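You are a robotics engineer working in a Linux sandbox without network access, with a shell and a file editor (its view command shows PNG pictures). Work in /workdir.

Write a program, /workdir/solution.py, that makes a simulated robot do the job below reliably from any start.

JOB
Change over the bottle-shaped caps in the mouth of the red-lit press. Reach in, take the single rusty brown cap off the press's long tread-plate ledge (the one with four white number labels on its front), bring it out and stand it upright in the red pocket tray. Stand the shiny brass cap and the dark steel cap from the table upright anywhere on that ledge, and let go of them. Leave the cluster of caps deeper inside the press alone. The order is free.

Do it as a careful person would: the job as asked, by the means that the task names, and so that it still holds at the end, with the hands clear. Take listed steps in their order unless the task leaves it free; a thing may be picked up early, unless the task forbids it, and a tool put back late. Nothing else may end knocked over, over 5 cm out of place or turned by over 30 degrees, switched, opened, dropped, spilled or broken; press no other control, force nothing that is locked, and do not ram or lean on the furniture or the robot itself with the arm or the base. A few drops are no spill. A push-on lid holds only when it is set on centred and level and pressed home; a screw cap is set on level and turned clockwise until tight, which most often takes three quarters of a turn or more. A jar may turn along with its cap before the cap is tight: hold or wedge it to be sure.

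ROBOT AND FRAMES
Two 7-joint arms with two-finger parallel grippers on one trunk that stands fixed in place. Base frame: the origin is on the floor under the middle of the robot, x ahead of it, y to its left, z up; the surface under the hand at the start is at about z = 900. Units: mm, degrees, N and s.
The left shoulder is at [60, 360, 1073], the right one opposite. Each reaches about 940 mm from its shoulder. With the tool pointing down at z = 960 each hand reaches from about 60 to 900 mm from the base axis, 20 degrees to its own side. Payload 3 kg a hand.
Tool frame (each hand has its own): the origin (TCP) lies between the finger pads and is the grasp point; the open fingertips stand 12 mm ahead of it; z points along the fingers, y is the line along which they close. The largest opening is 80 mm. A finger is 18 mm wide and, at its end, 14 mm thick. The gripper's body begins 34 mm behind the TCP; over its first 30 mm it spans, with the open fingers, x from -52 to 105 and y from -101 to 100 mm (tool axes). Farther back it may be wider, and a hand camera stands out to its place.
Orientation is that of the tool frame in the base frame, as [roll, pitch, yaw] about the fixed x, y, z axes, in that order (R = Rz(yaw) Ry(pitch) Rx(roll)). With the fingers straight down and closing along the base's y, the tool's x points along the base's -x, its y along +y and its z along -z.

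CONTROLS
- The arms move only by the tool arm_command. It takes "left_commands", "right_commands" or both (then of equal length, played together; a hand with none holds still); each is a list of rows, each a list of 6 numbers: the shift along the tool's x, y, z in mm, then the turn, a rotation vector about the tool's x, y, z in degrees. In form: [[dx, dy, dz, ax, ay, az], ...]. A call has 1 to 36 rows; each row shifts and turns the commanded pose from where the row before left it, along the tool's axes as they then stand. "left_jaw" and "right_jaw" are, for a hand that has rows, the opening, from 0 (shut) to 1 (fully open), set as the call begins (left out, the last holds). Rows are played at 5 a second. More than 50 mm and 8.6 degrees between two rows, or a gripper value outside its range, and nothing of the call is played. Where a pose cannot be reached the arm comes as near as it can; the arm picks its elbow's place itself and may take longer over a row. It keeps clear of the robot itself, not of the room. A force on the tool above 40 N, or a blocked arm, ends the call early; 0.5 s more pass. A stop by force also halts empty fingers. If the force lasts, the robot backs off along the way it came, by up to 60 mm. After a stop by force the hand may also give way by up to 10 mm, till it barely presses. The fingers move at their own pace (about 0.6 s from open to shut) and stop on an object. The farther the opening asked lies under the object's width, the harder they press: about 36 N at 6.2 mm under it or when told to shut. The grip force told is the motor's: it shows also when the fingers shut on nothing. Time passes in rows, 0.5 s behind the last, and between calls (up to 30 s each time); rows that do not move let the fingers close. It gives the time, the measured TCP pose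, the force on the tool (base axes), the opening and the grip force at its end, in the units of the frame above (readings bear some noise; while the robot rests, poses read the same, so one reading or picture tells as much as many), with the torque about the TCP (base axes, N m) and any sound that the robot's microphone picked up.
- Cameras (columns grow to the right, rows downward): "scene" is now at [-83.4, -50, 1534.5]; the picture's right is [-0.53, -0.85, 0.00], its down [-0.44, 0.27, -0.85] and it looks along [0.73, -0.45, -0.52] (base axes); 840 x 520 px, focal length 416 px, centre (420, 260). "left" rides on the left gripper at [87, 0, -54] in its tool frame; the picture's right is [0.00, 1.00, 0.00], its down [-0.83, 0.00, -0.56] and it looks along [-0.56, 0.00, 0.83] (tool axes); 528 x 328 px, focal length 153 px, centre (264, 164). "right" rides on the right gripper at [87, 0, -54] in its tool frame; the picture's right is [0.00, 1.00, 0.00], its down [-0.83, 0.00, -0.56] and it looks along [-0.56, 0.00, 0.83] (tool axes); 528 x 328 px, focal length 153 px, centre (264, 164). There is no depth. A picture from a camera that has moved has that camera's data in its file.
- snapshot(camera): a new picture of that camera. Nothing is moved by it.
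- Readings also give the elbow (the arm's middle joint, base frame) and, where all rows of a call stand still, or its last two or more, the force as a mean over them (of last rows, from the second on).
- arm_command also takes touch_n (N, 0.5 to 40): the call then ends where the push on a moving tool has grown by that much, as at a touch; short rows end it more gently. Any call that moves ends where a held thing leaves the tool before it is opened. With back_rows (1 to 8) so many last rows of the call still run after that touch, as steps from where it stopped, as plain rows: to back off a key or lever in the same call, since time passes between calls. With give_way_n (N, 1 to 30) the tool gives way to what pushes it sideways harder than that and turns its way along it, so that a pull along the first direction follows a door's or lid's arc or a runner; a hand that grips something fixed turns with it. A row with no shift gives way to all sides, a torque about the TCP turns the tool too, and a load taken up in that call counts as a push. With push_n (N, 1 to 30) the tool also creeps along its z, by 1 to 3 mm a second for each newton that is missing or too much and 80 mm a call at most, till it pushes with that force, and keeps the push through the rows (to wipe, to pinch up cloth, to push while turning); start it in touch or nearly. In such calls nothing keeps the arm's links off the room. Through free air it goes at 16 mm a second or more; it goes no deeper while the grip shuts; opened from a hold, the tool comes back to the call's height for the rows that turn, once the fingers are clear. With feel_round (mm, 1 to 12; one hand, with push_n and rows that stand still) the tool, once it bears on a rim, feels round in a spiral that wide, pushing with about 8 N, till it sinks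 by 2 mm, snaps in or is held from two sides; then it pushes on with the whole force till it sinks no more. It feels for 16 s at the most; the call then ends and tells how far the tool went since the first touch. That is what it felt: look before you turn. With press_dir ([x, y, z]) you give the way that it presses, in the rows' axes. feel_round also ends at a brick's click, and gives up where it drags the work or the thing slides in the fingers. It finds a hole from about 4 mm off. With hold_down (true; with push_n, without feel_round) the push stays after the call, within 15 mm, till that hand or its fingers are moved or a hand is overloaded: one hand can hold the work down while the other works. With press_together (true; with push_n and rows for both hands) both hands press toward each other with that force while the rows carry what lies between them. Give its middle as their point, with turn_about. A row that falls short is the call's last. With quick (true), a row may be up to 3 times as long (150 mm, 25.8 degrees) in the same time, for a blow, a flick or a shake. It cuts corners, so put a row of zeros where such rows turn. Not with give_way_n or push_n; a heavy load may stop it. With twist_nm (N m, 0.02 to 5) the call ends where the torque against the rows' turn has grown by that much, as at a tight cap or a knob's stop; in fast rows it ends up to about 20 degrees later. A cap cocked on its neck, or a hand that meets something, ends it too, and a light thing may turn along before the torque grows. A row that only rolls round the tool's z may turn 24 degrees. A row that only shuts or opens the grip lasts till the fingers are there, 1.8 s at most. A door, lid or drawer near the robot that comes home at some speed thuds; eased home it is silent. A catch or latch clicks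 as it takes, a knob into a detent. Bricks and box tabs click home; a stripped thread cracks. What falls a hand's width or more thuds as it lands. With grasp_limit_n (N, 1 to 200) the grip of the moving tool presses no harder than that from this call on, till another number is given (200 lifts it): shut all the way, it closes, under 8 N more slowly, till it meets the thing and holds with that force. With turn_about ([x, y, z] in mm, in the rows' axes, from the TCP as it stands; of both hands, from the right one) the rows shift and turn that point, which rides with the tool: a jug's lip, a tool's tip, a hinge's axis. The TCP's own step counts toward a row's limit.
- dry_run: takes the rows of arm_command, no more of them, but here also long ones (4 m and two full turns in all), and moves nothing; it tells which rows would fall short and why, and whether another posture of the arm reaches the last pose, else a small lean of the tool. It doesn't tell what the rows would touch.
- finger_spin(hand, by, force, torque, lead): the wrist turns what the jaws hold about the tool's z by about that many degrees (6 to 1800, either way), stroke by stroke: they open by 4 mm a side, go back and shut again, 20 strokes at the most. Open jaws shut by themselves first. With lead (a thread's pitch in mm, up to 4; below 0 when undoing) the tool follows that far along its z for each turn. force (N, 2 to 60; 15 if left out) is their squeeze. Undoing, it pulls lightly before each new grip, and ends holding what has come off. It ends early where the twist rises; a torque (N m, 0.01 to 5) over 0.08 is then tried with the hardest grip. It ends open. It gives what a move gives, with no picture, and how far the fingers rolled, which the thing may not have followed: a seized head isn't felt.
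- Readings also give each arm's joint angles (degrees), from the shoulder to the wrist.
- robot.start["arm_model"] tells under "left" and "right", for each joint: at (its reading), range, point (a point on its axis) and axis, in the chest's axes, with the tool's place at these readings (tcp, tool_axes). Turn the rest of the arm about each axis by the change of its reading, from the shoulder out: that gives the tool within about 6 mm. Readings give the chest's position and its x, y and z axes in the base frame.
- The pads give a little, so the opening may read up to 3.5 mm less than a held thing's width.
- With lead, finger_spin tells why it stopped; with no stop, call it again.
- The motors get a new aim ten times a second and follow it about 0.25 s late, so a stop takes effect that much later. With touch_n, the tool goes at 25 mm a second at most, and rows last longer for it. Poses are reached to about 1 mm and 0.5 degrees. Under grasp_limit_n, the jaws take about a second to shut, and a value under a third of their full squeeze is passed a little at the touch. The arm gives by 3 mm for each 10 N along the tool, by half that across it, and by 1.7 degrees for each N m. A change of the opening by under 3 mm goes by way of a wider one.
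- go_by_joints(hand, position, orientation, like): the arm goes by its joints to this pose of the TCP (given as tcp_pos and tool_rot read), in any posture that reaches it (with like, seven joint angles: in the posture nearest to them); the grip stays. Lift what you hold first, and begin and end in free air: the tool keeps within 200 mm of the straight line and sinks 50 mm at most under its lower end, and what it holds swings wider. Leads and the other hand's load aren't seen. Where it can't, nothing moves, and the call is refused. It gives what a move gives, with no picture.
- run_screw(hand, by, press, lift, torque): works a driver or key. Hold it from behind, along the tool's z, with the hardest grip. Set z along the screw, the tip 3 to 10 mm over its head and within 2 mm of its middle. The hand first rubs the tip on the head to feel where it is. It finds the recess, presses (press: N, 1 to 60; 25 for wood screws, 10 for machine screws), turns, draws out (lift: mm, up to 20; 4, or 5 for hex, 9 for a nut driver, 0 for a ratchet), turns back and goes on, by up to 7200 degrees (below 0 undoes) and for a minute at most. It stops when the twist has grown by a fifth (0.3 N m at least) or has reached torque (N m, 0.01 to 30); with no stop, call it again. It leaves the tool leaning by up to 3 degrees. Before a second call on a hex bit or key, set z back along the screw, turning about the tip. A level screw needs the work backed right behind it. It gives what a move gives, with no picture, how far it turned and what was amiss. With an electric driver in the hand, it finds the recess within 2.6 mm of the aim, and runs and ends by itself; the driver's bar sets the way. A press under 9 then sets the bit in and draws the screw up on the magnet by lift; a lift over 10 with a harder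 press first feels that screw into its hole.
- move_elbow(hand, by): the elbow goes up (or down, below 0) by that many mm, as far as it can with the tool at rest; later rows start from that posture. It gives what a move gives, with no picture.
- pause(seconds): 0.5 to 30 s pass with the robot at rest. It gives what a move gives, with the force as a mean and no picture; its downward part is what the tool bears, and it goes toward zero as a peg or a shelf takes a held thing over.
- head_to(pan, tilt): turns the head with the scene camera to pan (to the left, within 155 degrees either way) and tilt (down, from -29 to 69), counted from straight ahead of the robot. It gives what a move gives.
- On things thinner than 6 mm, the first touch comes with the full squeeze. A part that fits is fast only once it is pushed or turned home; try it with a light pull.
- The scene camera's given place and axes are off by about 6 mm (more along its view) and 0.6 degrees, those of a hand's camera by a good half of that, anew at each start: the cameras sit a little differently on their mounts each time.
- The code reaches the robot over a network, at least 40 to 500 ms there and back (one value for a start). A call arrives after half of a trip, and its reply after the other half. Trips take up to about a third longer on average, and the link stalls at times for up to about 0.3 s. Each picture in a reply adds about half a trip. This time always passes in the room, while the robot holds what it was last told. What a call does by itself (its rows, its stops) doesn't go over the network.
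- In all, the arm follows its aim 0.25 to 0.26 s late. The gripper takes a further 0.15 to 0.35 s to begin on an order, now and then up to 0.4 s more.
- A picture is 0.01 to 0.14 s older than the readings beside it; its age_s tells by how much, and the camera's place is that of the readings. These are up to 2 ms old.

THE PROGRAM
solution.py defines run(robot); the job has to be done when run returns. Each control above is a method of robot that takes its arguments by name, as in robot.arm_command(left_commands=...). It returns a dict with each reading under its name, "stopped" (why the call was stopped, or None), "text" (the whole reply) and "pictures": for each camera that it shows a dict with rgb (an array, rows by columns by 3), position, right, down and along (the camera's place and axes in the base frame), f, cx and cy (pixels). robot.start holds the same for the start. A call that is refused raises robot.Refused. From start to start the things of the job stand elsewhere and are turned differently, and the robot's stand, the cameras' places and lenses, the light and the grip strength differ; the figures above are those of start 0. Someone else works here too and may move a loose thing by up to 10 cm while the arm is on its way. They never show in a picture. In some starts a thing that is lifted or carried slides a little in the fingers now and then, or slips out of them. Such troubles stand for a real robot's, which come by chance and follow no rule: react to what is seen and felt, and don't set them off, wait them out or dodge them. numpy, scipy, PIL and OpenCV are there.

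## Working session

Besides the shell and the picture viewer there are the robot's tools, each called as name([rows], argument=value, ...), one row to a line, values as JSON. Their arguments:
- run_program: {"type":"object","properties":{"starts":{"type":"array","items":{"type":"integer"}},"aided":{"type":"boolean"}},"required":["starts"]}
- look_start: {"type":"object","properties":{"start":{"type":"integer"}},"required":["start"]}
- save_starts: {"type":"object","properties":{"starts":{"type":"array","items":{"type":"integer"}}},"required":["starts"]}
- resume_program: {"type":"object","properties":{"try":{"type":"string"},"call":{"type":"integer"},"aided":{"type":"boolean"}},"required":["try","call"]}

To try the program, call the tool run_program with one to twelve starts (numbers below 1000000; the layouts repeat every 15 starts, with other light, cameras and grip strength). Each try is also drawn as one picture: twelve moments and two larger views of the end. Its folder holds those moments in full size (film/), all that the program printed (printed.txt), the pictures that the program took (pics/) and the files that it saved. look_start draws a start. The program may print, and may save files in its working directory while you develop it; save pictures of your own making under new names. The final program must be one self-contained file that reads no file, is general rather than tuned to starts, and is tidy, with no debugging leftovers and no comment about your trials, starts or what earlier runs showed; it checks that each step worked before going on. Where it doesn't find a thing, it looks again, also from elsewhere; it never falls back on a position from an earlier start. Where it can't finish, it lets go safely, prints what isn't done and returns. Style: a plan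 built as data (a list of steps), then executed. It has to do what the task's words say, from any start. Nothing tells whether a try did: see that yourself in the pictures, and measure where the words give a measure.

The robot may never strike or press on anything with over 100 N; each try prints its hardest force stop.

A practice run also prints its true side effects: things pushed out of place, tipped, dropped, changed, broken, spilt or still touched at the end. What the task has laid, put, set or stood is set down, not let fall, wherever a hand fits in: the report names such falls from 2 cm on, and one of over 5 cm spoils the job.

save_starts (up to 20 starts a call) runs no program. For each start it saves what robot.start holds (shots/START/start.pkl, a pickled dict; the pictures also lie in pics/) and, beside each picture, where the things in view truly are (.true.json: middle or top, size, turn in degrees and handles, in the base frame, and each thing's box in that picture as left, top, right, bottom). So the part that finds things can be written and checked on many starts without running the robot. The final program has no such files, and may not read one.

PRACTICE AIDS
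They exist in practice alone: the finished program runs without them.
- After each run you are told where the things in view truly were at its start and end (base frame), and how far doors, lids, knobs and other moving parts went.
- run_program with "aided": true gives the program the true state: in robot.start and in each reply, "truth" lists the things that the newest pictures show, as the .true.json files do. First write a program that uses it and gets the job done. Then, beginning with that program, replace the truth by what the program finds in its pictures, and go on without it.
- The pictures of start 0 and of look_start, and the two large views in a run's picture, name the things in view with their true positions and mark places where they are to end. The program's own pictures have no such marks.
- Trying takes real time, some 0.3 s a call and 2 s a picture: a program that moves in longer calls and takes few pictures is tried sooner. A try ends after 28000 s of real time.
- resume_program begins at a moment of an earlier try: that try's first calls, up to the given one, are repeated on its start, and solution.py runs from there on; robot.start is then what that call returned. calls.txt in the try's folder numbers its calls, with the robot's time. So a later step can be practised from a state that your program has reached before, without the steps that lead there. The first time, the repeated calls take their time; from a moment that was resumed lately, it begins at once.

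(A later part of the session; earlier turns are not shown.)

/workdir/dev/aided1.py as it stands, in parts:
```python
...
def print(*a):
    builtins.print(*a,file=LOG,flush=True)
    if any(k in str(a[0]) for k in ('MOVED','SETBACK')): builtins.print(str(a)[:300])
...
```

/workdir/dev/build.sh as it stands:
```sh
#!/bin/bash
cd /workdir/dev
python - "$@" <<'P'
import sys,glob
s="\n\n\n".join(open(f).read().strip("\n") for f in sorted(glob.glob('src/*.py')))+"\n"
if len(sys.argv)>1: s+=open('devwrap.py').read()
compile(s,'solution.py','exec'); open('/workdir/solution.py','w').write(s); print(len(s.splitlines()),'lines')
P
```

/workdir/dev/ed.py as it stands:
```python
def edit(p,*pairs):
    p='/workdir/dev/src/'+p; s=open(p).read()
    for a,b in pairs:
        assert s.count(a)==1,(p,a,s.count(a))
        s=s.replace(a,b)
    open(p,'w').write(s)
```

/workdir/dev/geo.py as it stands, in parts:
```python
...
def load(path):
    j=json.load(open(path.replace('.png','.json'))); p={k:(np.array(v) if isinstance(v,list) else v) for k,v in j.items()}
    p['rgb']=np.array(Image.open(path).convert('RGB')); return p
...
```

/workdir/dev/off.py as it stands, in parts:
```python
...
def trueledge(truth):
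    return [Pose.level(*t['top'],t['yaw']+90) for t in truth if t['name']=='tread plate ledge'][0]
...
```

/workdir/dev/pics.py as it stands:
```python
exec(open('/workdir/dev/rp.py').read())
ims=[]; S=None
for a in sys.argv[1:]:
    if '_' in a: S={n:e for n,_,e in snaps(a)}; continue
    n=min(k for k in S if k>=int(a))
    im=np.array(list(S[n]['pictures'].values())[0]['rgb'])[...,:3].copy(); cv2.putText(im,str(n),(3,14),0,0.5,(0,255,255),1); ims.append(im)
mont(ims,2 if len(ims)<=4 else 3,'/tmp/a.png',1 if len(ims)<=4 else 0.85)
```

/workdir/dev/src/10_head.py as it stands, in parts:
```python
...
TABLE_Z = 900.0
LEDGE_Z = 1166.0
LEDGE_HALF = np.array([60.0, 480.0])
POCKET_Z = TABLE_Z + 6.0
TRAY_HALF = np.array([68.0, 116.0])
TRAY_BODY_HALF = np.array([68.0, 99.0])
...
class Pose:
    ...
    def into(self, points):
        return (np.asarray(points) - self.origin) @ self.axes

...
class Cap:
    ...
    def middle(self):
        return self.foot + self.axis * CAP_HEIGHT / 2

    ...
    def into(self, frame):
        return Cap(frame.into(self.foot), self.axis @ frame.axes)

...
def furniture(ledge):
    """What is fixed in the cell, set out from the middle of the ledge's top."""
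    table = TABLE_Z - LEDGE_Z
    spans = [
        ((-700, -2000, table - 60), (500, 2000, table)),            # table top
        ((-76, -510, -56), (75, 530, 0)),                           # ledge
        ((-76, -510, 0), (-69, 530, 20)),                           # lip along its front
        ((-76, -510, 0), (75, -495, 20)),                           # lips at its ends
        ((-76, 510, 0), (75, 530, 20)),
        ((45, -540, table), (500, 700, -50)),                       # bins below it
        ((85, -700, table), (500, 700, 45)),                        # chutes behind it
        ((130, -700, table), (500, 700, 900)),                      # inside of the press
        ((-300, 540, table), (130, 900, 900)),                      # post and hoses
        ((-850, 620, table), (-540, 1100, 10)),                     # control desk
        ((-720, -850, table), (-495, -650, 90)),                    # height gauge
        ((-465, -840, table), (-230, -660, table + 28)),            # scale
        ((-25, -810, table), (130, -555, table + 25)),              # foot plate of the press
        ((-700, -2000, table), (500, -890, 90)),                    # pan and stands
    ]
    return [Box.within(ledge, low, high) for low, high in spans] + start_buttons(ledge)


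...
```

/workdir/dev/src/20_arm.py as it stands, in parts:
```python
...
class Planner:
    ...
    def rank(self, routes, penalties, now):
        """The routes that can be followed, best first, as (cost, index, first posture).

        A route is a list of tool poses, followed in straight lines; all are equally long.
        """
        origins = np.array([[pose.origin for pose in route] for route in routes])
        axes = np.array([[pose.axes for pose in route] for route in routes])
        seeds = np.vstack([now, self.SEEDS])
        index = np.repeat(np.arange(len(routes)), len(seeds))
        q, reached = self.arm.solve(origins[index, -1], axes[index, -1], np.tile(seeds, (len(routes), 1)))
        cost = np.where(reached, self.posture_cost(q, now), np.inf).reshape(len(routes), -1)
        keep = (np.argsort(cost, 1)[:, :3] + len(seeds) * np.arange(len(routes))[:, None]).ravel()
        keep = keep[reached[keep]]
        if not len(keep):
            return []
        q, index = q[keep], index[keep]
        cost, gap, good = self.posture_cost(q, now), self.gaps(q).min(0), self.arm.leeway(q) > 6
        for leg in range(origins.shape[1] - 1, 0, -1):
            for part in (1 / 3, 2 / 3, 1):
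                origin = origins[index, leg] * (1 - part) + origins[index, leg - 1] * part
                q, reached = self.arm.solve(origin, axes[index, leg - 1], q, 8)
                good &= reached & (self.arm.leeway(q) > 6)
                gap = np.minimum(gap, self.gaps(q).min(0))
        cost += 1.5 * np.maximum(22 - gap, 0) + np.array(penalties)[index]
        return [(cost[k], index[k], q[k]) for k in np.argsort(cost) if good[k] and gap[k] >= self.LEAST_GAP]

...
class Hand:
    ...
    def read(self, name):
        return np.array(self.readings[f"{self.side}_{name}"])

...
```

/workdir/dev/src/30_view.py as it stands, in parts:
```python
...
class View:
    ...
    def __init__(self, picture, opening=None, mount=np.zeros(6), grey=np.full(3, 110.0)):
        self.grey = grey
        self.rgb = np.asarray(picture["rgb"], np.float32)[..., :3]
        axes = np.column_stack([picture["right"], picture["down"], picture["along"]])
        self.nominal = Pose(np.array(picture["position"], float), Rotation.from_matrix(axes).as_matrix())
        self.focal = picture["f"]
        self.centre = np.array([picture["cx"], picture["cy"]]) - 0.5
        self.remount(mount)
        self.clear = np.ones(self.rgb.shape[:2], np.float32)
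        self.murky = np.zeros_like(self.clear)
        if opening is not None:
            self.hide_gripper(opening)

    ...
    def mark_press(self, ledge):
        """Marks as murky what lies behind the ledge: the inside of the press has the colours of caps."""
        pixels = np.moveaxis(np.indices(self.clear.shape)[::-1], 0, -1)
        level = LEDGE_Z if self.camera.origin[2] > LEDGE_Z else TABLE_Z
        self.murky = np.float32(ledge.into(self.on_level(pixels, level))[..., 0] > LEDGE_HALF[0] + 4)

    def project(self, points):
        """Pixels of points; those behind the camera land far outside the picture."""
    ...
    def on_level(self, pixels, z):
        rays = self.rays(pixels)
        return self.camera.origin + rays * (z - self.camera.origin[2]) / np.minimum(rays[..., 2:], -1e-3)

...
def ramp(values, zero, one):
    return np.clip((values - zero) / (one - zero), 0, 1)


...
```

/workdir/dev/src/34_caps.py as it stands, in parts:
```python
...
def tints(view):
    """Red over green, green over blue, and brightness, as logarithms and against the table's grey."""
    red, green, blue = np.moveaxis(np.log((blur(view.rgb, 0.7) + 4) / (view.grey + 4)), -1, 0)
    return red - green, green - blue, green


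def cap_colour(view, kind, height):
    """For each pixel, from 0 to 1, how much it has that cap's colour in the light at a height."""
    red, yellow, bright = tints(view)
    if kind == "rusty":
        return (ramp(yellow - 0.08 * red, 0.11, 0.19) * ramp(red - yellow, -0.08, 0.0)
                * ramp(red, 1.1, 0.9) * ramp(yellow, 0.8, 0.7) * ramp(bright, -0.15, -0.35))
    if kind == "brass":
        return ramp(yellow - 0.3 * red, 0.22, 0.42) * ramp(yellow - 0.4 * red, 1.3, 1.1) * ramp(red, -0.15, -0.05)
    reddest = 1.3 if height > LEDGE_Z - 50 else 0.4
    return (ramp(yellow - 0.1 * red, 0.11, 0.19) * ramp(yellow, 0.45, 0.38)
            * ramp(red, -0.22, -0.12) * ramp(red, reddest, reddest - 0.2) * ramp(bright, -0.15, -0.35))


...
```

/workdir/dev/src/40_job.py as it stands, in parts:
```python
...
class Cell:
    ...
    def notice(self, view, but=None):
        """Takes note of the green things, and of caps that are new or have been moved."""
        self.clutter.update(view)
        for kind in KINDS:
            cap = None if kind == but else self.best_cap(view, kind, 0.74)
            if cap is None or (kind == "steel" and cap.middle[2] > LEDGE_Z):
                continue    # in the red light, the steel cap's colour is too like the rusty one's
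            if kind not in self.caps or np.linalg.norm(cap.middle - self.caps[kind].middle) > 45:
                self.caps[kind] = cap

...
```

View /tmp/a.png

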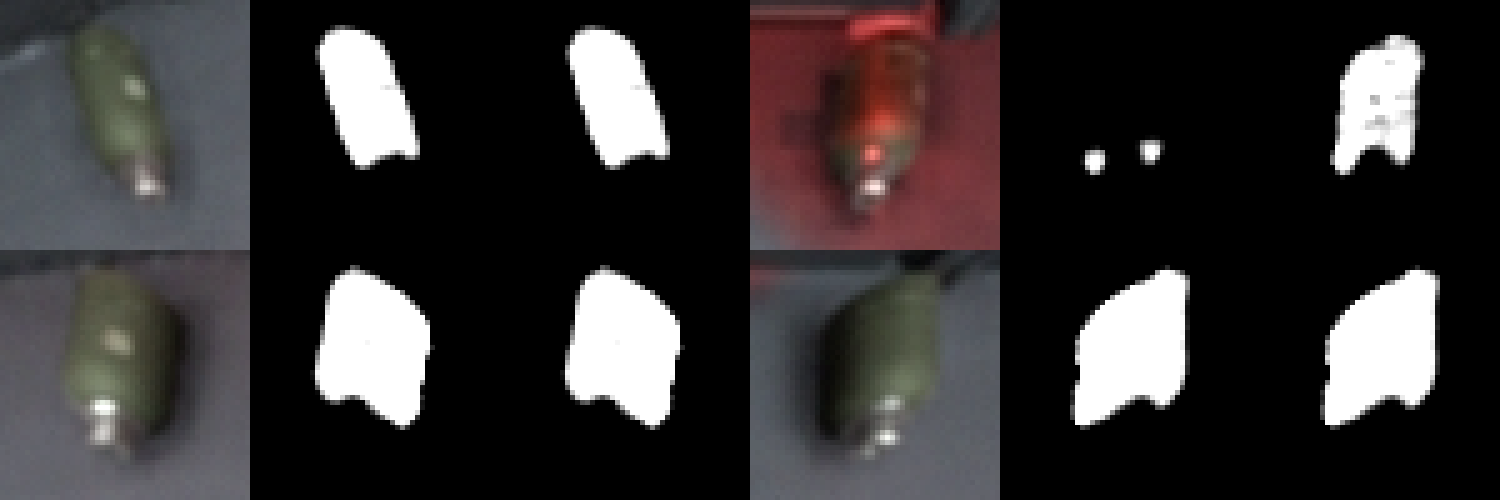

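```bash
cd /workdir/dev; cat > /tmp/e.py <<'E'
exec(open('/workdir/dev/ed.py').read())
edit('10_head.py',('POCKET_Z = TABLE_Z + 6.0\n','GLOW_REACH = 280.0\nPOCKET_Z = TABLE_Z + 6.0\n'))
edit('30_view.py',
('''        self.murky = np.zeros_like(self.clear)
''','''        self.murky = self.glow = np.zeros_like(self.clear)
'''),
('''        """Marks as murky what lies behind the ledge: the inside of the press has the colours of caps."""
''','''        """Marks the table in the press's red glow, and the murky inside of the press, which has the colours of caps."""
'''),
('''> LEDGE_HALF[0] + 4)
''','''> LEDGE_HALF[0] + 4)
        self.glow = np.float32(ledge.into(self.on_level(pixels, TABLE_Z))[..., 0] > -GLOW_REACH)
'''))
edit('34_caps.py',
('''    red, yellow, bright = tints(view)
    if kind == "rusty":
''','''    red, yellow, bright = tints(view)
    on_ledge = height > LEDGE_Z - 50
    glow = 0.0 if on_ledge else view.glow
    if kind == "rusty":
'''),
('* ramp(red, 1.1, 0.9) *','* ramp(red - 0.6 * glow, 1.1, 0.9) *'),
('''    reddest = 1.3 if height > LEDGE_Z - 50 else 0.4
''',''),
('ramp(red, reddest, reddest - 0.2)','ramp(red - 0.9 * (glow + on_ledge), 0.4, 0.2)'))
edit('40_job.py',
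('''            if cap is None or (kind == "steel" and cap.middle[2] > LEDGE_Z):
                continue    # in the red light, the steel cap's colour is too like the rusty one's
''','''            if cap is None:
                continue
            if self.ledge.into(cap.middle)[0] > -GLOW_REACH and (kind == "steel" or kind in self.caps):
                continue    # in the red glow, the steel cap and the rusty one look alike
'''))
edit('20_arm.py',
('keep = (np.argsort(cost, 1)[:, :3] +','keep = (np.argsort(cost, 1)[:, :max(3, 300 // len(routes))] +'))
E
python /tmp/e.py; ./build.sh dev; python pics.py 009_start4 134 551 573 606; python - <<'E'
import pickle,glob,numpy as np
exec(open('/workdir/dev/off.py').read())
out=[]
for f in sorted(glob.glob('/workdir/shots/*/pics/*scene*.true.json'))[:40]:
    import json; T=json.load(open(f)); T=T if isinstance(T,list) else T.get('things',T)
    try: ld=trueledge(T)
    except Exception as e: continue
    out.append([int(ld.into(t['centre'])[0]) for t in T if t['name'] in('brass master cap','stock steel cap') and t['centre'][0]<1000])
print(out)
E
```

```text
1650 lines
[[-529, -487], [-583, -558], [-588, -544], [-627, -603], [-508, -449], [-616, -570], [-487, -470], [-529, -487], [-583, -558], [-587, -567], [-544, -501], [-572, -535], [-587, -567], [-544, -501], [-572, -535], [-490, -467], [-607, -566], [-565, -534], [-613, -576], [-513, -495]]
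```

View /tmp/a.png

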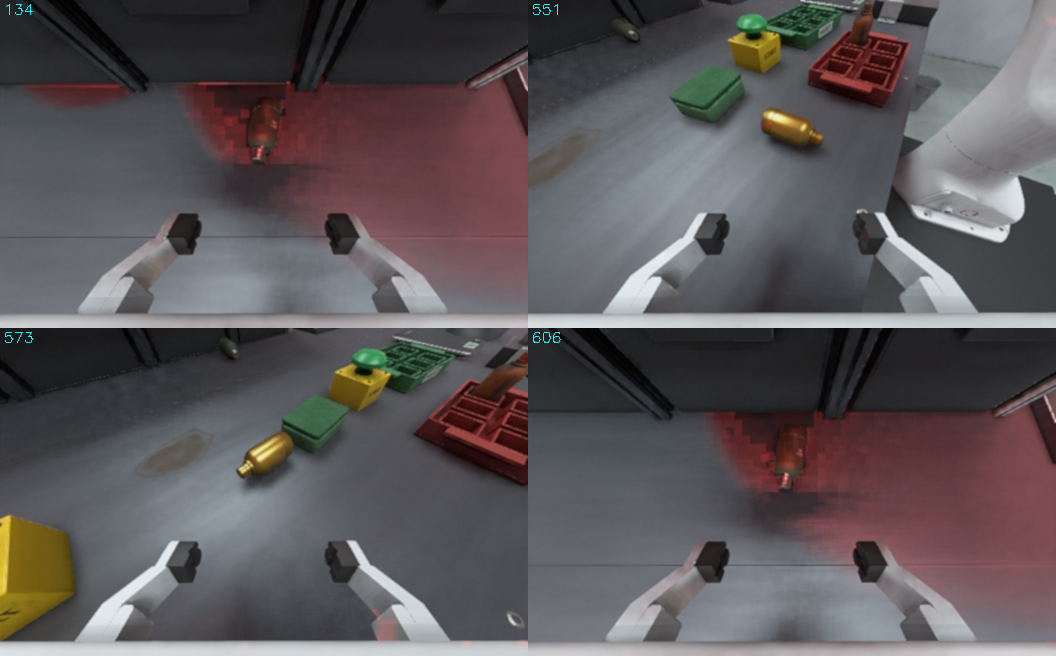

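```bash
cd /workdir/dev; sed -i 's/((45, -540, table), (500, 700, -50)), /((50, -540, table), (500, 700, -50)), /' src/10_head.py; ./build.sh dev; python feas.py '[(-20,-191,900),(5,100,900)]'
```

```text
1650 lines
by the sponge n 2.5205700397491455
(array([580.57, -58.72, 920.2 ]), array([522.9 , -94.76, 920.2 ]), array([-0.,  0., -1.]))
-20 -191 900 2 2 2 s s 0 0 0 - s s 2 view True
5 100 900 2 2 s - - - 0 0 - - s s view True
55.21672439575195
```

run_program(starts=[4,14,0,2,5,8], aided=true)

```text
start 4: the program ran to its end; ended at 596 s after 330 calls; force stops 0; side effects: none; picture: runs/010_start4/film.png
truly, at the start (base frame, mm): rusty cap middle [895.0, -418.0, 1205.0], turned -116.0 degrees; pocket tray middle [287.0, -430.0, 915.0], turned -90.0 degrees; brass master cap middle [283.0, -273.0, 939.0], turned -45.0 degrees; tread plate ledge top [855.0, -100.0, 1166.0], turned -90.0 degrees; stock steel cap middle [320.0, -11.0, 939.0], turned -152.0 degrees; left start button middle [485.0, 155.0, 962.0], slid to -0.0 (shut 0.0, open 4.0)
truly, at the end (base frame, mm): rusty cap middle [320.0, -494.0, 945.0], turned 56.0 degrees; pocket tray middle [287.0, -430.0, 915.0], turned -90.0 degrees; brass master cap middle [833.0, -424.0, 1205.0], turned -72.0 degrees; tread plate ledge top [855.0, -100.0, 1166.0], turned -90.0 degrees; stock steel cap middle [831.0, -272.0, 1205.0], turned -52.0 degrees; right start button middle [485.0, -355.0, 962.0], slid to -0.0 (shut 0.0, open 4.0); scouring sponge middle [467.0, -210.0, 916.0]; pocket tray middle [485.0, -560.0, 915.0], turned -93.0 degrees
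truly, parts that move: left start button slides from 0 (shut) to 4 (open) mm: -0 at the start, -0 to -0 on the way, -0 at the end; right start button slides from 0 (shut) to 4 (open) mm: -0 at the start, -0 to -0 on the way, -0 at the end; gauge plunger slides from 0 (shut) to 32 (open) mm: -0 at the start, -0 to -0 on the way, -0 at the end; parts scale tare button slides from 0 (shut) to 2 (open) mm: -0 at the start, -0 to -0 on the way, -0 at the end; right pin carriage slides from 0 (shut) to 485 (open) mm: 215 at the start, 215 to 215 on the way, 215 at the end; right press ram slides from 0 (shut) to 92 (open) mm: 0.1 at the start, 0.1 to 0.1 on the way, 0.1 at the end; inner right press ram slides from 0 (shut) to 92 (open) mm: 0.1 at the start, 0.1 to 0.1 on the way, 0.1 at the end
stand the steel cap on the ledge: the cap slid down to its neck, and was set back
stand the steel cap on the ledge: the fingers are empty
stand the steel cap on the ledge: the fingers are empty
stand the steel cap on the ledge: the fingers are empty
stand the steel cap on the ledge: the fingers are empty
stand the steel cap on the ledge: the fingers are empty
stand the steel cap on the ledge: the fingers are empty
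stand the brass cap on the ledge: the fingers are empty
stand the brass cap on the ledge: the fingers are empty
All three caps stand in their places.
cpu 67 clock 596.0

start 14: the program ran to its end; ended at 332 s after 208 calls; force stops 0; side effects: none; picture: runs/010_start14/film.png
truly, at the start (base frame, mm): rusty cap middle [875.0, -361.0, 1205.0], turned 91.0 degrees; pocket tray middle [369.0, -380.0, 915.0], turned -90.0 degrees; brass master cap middle [368.0, -216.0, 939.0], turned -4.0 degrees; tread plate ledge top [855.0, -50.0, 1166.0], turned -90.0 degrees; stock steel cap middle [385.0, -87.0, 939.0], turned 51.0 degrees; left start button middle [485.0, 205.0, 962.0], slid to -0.0 (shut 0.0, open 4.0)
truly, at the end (base frame, mm): rusty cap middle [400.0, -443.0, 945.0], turned -104.0 degrees; pocket tray middle [369.0, -380.0, 915.0], turned -90.0 degrees; brass master cap middle [834.0, -200.0, 1205.0], turned 92.0 degrees; tread plate ledge top [855.0, -50.0, 1166.0], turned -90.0 degrees; stock steel cap middle [833.0, -349.0, 1205.0], turned 76.0 degrees; right start button middle [485.0, -305.0, 962.0], slid to -0.0 (shut 0.0, open 4.0); pocket tray middle [567.0, -510.0, 915.0], turned -93.0 degrees; scouring sponge middle [549.0, -160.0, 916.0]
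truly, parts that move: left start button slides from 0 (shut) to 4 (open) mm: -0 at the start, -0 to -0 on the way, -0 at the end; gauge plunger slides from 0 (shut) to 32 (open) mm: -0 at the start, -0 to -0 on the way, -0 at the end; right start button slides from 0 (shut) to 4 (open) mm: -0 at the start, -0 to -0 on the way, -0 at the end; parts scale tare button slides from 0 (shut) to 2 (open) mm: -0 at the start, -0 to -0 on the way, -0 at the end; right pin carriage slides from 0 (shut) to 485 (open) mm: 215 at the start, 215 to 215 on the way, 215 at the end; right press ram slides from 0 (shut) to 92 (open) mm: 0.1 at the start, 0.1 to 0.1 on the way, 0.1 at the end; inner right press ram slides from 0 (shut) to 92 (open) mm: 0.1 at the start, 0.1 to 0.1 on the way, 0.1 at the end
stand the steel cap on the ledge: the cap slid down to its neck, and was set back
stand the steel cap on the ledge: the cap slid down to its neck, and was set back
stand the brass cap on the ledge: the cap slid down to its neck, and was set back
stand the brass cap on the ledge: the fingers are empty
stand the brass cap on the ledge: the fingers are empty
All three caps stand in their places.
cpu 39 clock 332.3

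start 0: the program ran to its end; ended at 197 s after 109 calls; force stops 0; side effects: none; picture: runs/010_start0/film.png
truly, at the start (base frame, mm): rusty cap middle [953.0, -471.0, 1205.0], turned -89.0 degrees; pocket tray middle [415.0, -480.0, 915.0], turned -90.0 degrees; brass master cap middle [376.0, -324.0, 939.0], turned 42.0 degrees; tread plate ledge top [905.0, -150.0, 1166.0], turned -90.0 degrees; stock steel cap middle [418.0, -185.0, 939.0], turned 136.0 degrees
truly, at the end (base frame, mm): rusty cap middle [447.0, -543.0, 945.0], turned 75.0 degrees; pocket tray middle [415.0, -480.0, 915.0], turned -90.0 degrees; brass master cap middle [883.0, -499.0, 1205.0], turned 142.0 degrees; tread plate ledge top [905.0, -150.0, 1166.0], turned -90.0 degrees; stock steel cap middle [882.0, -350.0, 1205.0], turned -65.0 degrees; right start button middle [535.0, -405.0, 962.0], slid to -0.0 (shut 0.0, open 4.0); scouring sponge middle [595.0, -260.0, 916.0]; pocket tray middle [613.0, -610.0, 915.0], turned -93.0 degrees
truly, parts that move: right start button slides from 0 (shut) to 4 (open) mm: -0 at the start, -0 to -0 on the way, -0 at the end; parts scale tare button slides from 0 (shut) to 2 (open) mm: -0 at the start, -0 to -0 on the way, -0 at the end; right pin carriage slides from 0 (shut) to 485 (open) mm: 215 at the start, 215 to 215 on the way, 215 at the end; right press ram slides from 0 (shut) to 92 (open) mm: 0.1 at the start, 0.1 to 0.1 on the way, 0.1 at the end; left start button slides from 0 (shut) to 4 (open) mm: -0 at the start, -0 to -0 on the way, -0 at the end
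All three caps stand in their places.
cpu 19 clock 196.6

start 2: the program ran to its end; ended at 185 s after 108 calls; force stops 0; side effects: none; picture: runs/010_start2/film.png
truly, at the start (base frame, mm): rusty cap middle [817.0, -343.0, 1205.0], turned -140.0 degrees; pocket tray middle [252.0, -330.0, 915.0], turned -90.0 degrees; brass master cap middle [268.0, -116.0, 939.0], turned 3.0 degrees; tread plate ledge top [855.0, 0.0, 1166.0], turned -90.0 degrees; stock steel cap middle [288.0, 16.0, 939.0], turned 164.0 degrees; right start button middle [485.0, -255.0, 962.0], slid to -0.0 (shut 0.0, open 4.0)
truly, at the end (base frame, mm): rusty cap middle [284.0, -394.0, 945.0], turned 40.0 degrees; pocket tray middle [252.0, -330.0, 915.0], turned -90.0 degrees; brass master cap middle [834.0, -197.0, 1205.0], turned 153.0 degrees; tread plate ledge top [855.0, 0.0, 1166.0], turned -90.0 degrees; stock steel cap middle [834.0, -347.0, 1205.0], turned -5.0 degrees; right start button middle [485.0, -255.0, 962.0], slid to -0.0 (shut 0.0, open 4.0); pocket tray middle [450.0, -460.0, 915.0], turned -93.0 degrees; scouring sponge middle [432.0, -110.0, 916.0]
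truly, parts that move: right start button slides from 0 (shut) to 4 (open) mm: -0 at the start, -0 to -0 on the way, -0 at the end; parts scale tare button slides from 0 (shut) to 2 (open) mm: -0 at the start, -0 to -0 on the way, -0 at the end; right pin carriage slides from 0 (shut) to 485 (open) mm: 215 at the start, 215 to 215 on the way, 215 at the end; left start button slides from 0 (shut) to 4 (open) mm: -0 at the start, -0 to -0 on the way, -0 at the end; right press ram slides from 0 (shut) to 92 (open) mm: 0.1 at the start, 0.1 to 0.1 on the way, 0.1 at the end
All three caps stand in their places.
cpu 18 clock 184.6

start 5: the program ran to its end; ended at 214 s after 107 calls; force stops 0; side effects: none; picture: runs/010_start5/film.png
truly, at the start (base frame, mm): rusty cap middle [829.0, -411.0, 1205.0], turned 97.0 degrees; pocket tray middle [363.0, -430.0, 915.0], turned -90.0 degrees; brass master cap middle [365.0, -223.0, 939.0], turned 78.0 degrees; tread plate ledge top [855.0, -100.0, 1166.0], turned -90.0 degrees; stock steel cap middle [388.0, -112.0, 939.0], turned 34.0 degrees
truly, at the end (base frame, mm): rusty cap middle [395.0, -495.0, 945.0], turned -114.0 degrees; pocket tray middle [363.0, -430.0, 915.0], turned -90.0 degrees; brass master cap middle [833.0, -200.0, 1205.0], turned -132.0 degrees; tread plate ledge top [855.0, -100.0, 1166.0], turned -90.0 degrees; stock steel cap middle [833.0, -351.0, 1205.0], turned -146.0 degrees; right start button middle [485.0, -355.0, 962.0], slid to -0.0 (shut 0.0, open 4.0); scouring sponge middle [543.0, -210.0, 916.0]; pocket tray middle [561.0, -560.0, 915.0], turned -93.0 degrees
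truly, parts that move: right start button slides from 0 (shut) to 4 (open) mm: -0 at the start, -0 to -0 on the way, -0 at the end; parts scale tare button slides from 0 (shut) to 2 (open) mm: -0 at the start, -0 to -0 on the way, -0 at the end; right pin carriage slides from 0 (shut) to 485 (open) mm: 215 at the start, 215 to 215 on the way, 215 at the end; left start button slides from 0 (shut) to 4 (open) mm: -0 at the start, -0 to -0 on the way, -0 at the end; inner right press ram slides from 0 (shut) to 92 (open) mm: 0.1 at the start, 0.1 to 0.1 on the way, 0.1 at the end
All three caps stand in their places.
cpu 18 clock 213.3

start 8: the program ran to its end; ended at 181 s after 115 calls; force stops 0; side effects: none; picture: runs/010_start8/film.png
truly, at the start (base frame, mm): rusty cap middle [917.0, -368.0, 1205.0], turned -128.0 degrees; pocket tray middle [296.0, -380.0, 915.0], turned -90.0 degrees; brass master cap middle [292.0, -161.0, 939.0], turned -10.0 degrees; tread plate ledge top [905.0, -50.0, 1166.0], turned -90.0 degrees; stock steel cap middle [329.0, 158.0, 939.0], turned -79.0 degrees; left start button middle [535.0, 205.0, 962.0], slid to -0.0 (shut 0.0, open 4.0); right start button middle [535.0, -305.0, 962.0], slid to -0.0 (shut 0.0, open 4.0)
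truly, at the end (base frame, mm): rusty cap middle [328.0, -442.0, 945.0], turned 36.0 degrees; pocket tray middle [296.0, -380.0, 915.0], turned -90.0 degrees; brass master cap middle [884.0, -203.0, 1205.0], turned 131.0 degrees; tread plate ledge top [905.0, -50.0, 1166.0], turned -90.0 degrees; stock steel cap middle [884.0, -352.0, 1205.0], turned -69.0 degrees; right start button middle [535.0, -305.0, 962.0], slid to -0.0 (shut 0.0, open 4.0); pocket tray middle [494.0, -510.0, 915.0], turned -93.0 degrees; scouring sponge middle [476.0, -160.0, 916.0]
truly, parts that move: left start button slides from 0 (shut) to 4 (open) mm: -0 at the start, -0 to -0 on the way, -0 at the end; right start button slides from 0 (shut) to 4 (open) mm: -0 at the start, -0 to -0 on the way, -0 at the end; gauge plunger slides from 0 (shut) to 32 (open) mm: -0 at the start, -0 to -0 on the way, -0 at the end; parts scale tare button slides from 0 (shut) to 2 (open) mm: -0 at the start, -0 to -0 on the way, -0 at the end; right pin carriage slides from 0 (shut) to 485 (open) mm: 215 at the start, 215 to 215 on the way, 215 at the end; inner right press ram slides from 0 (shut) to 92 (open) mm: 0.1 at the start, 0.1 to 0.1 on the way, 0.1 at the end
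All three caps stand in their places.
cpu 20 clock 180.7
```

```bash
cd /workdir/dev; python drops.py 010_start4 010_start14
```

```text
010_start4
  27 rusty tilt 0 mid [-5. -0.  4.] tooltilt 45 w 35.8 -> released 29s z 951
  55 stock tilt 0 mid [-5.  0.  4.] tooltilt 45 w 36.7 -> [slid@56 [-30.  -1.  29.] tilt 0] released 5s z 987
  77 stock tilt 0 mid [-5. -0.  4.] tooltilt 45 w 36.8 -> [slid@83 [-537. -305.   25.] tilt 90] LOST 11.3s go_ at ledge+ [ -96. -236.  152.]
       landed at ledge+ [-462.   74.] z 918.0 tilt 90 yaw -110.0
  104 stock tilt 90 mid [-9.  1.  8.] tooltilt 8 w 36.1 -> [slid@110 [-104.  -13.  -34.] tilt 90] LOST 13.2s go_ at ledge+ [-471.   50. -148.]
       landed at ledge+ [-413.   69.] z 918.0 tilt 90 yaw 118.0
  129 stock tilt 90 mid [-8.  0. 11.] tooltilt 28 w 36.4 -> [slid@135 [-341.    6.  154.] tilt 90] LOST 11.4s go_ at ledge+ [-116. -248.  138.]
       landed at ledge+ [-136. -254.] z 918.0 tilt 90 yaw 83.0
  155 stock tilt 90 mid [-7. -0. 11.] tooltilt 28 w 36.8 -> [slid@157 [-25.  14. 157.] tilt 90] LOST 4.2s arm at ledge+ [-192. -247. -113.]
       landed at ledge+ [ -84. -246.] z 918.0 tilt 90 yaw 98.0
  177 stock tilt 90 mid [-6. -0. 11.] tooltilt 28 w 36.4 -> [slid@178 [17. -2. 37.] tilt 90] LOST 2.1s arm at ledge+ [ -96. -246. -201.]
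       landed at ledge+ [ -83. -246.] z 918.0 tilt 90 yaw 98.0
  207 stock tilt 90 mid [-6. -0. 12.] tooltilt 28 w 36.5 -> [slid@208 [16.  3. 40.] tilt 90] LOST 2.2s arm at ledge+ [ -93. -248. -198.]
       landed at ledge+ [ -78. -243.] z 918.0 tilt 90 yaw 96.0
  230 stock tilt 90 mid [-6. -0. 11.] tooltilt 28 w 36.8 -> released 27s z 1216
  255 brass tilt 0 mid [-4.  1.  5.] tooltilt 45 w 36.7 -> [slid@261 [-405. -135.  152.] tilt 90] LOST 10.9s go_ at ledge+ [-116. -250.  134.]
       landed at ledge+ [-250.  -35.] z 918.0 tilt 90 yaw 115.0
  282 brass tilt 90 mid [-8.  0.  8.] tooltilt 12 w 36.8 -> [slid@287 [183. -70.  80.] tilt 0] LOST 9.6s go_ at ledge+ [-316.    7. -103.]
       landed at ledge+ [-152.  -23.] z 939.0 tilt 0 yaw -82.0
  305 brass tilt 0 mid [-4. -0.  4.] tooltilt 45 w 36.8 -> released 21s z 1211
010_start14
  29 rusty tilt 0 mid [-4. -0.  5.] tooltilt 45 w 36.7 -> released 27s z 951
  57 stock tilt 0 mid [-5. -0.  4.] tooltilt 45 w 36.5 -> [slid@58 [-30.  -0.  27.] tilt 1] released 5s z 986
  79 stock tilt 0 mid [-4.  1.  4.] tooltilt 45 w 36.3 -> [slid@80 [-31.  -6.  26.] tilt 9] released 5s z 987
  100 stock tilt 0 mid [-3. -0.  4.] tooltilt 45 w 35.9 -> released 21s z 1210
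  123 brass tilt 0 mid [-4.  0.  4.] tooltilt 45 w 35.1 -> [slid@124 [-32.  -1.  28.] tilt 1] released 5s z 987
  144 brass tilt 0 mid [-5. -0.  4.] tooltilt 45 w 36.7 -> [slid@146 [-118.  -53.   57.] tilt 106] LOST 3.6s arm at ledge+ [-487.  -94. -110.]
       landed at ledge+ [-451.  -93.] z 918.0 tilt 90 yaw -16.0
  163 brass tilt 90 mid [ 4. -0.  7.] tooltilt 48 w 36.7 -> [slid@165 [-65.  73.  88.] tilt 90] LOST 4.0s arm at ledge+ [-431.  -14. -138.]
       landed at ledge+ [-508.  -25.] z 918.0 tilt 90 yaw 167.0
  182 brass tilt 90 mid [ 1. -0. 10.] tooltilt 48 w 36.7 -> released 20s z 1213
```

View /workdir/runs/010_start4/film.png

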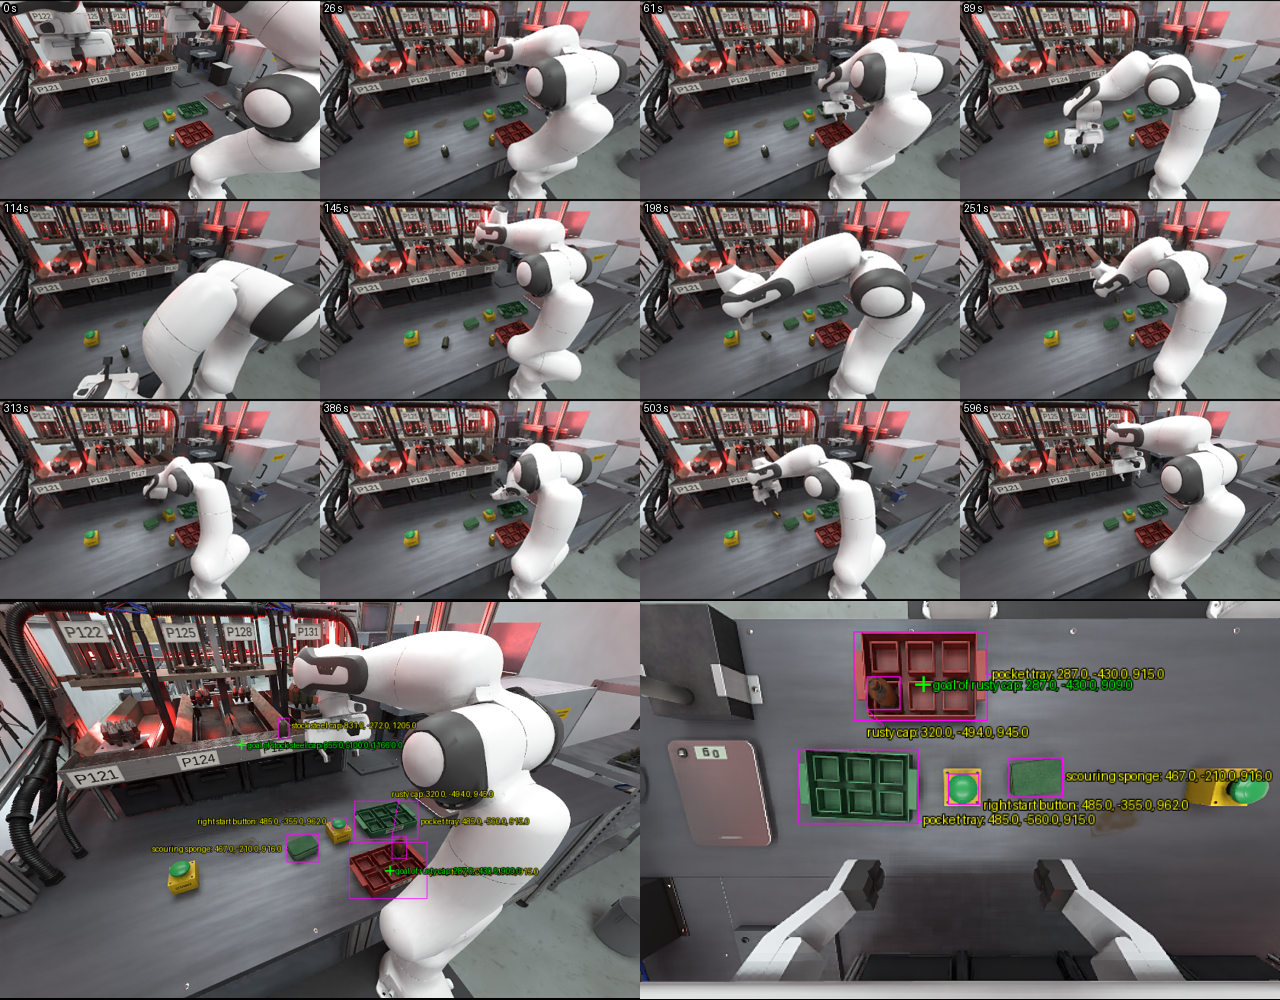

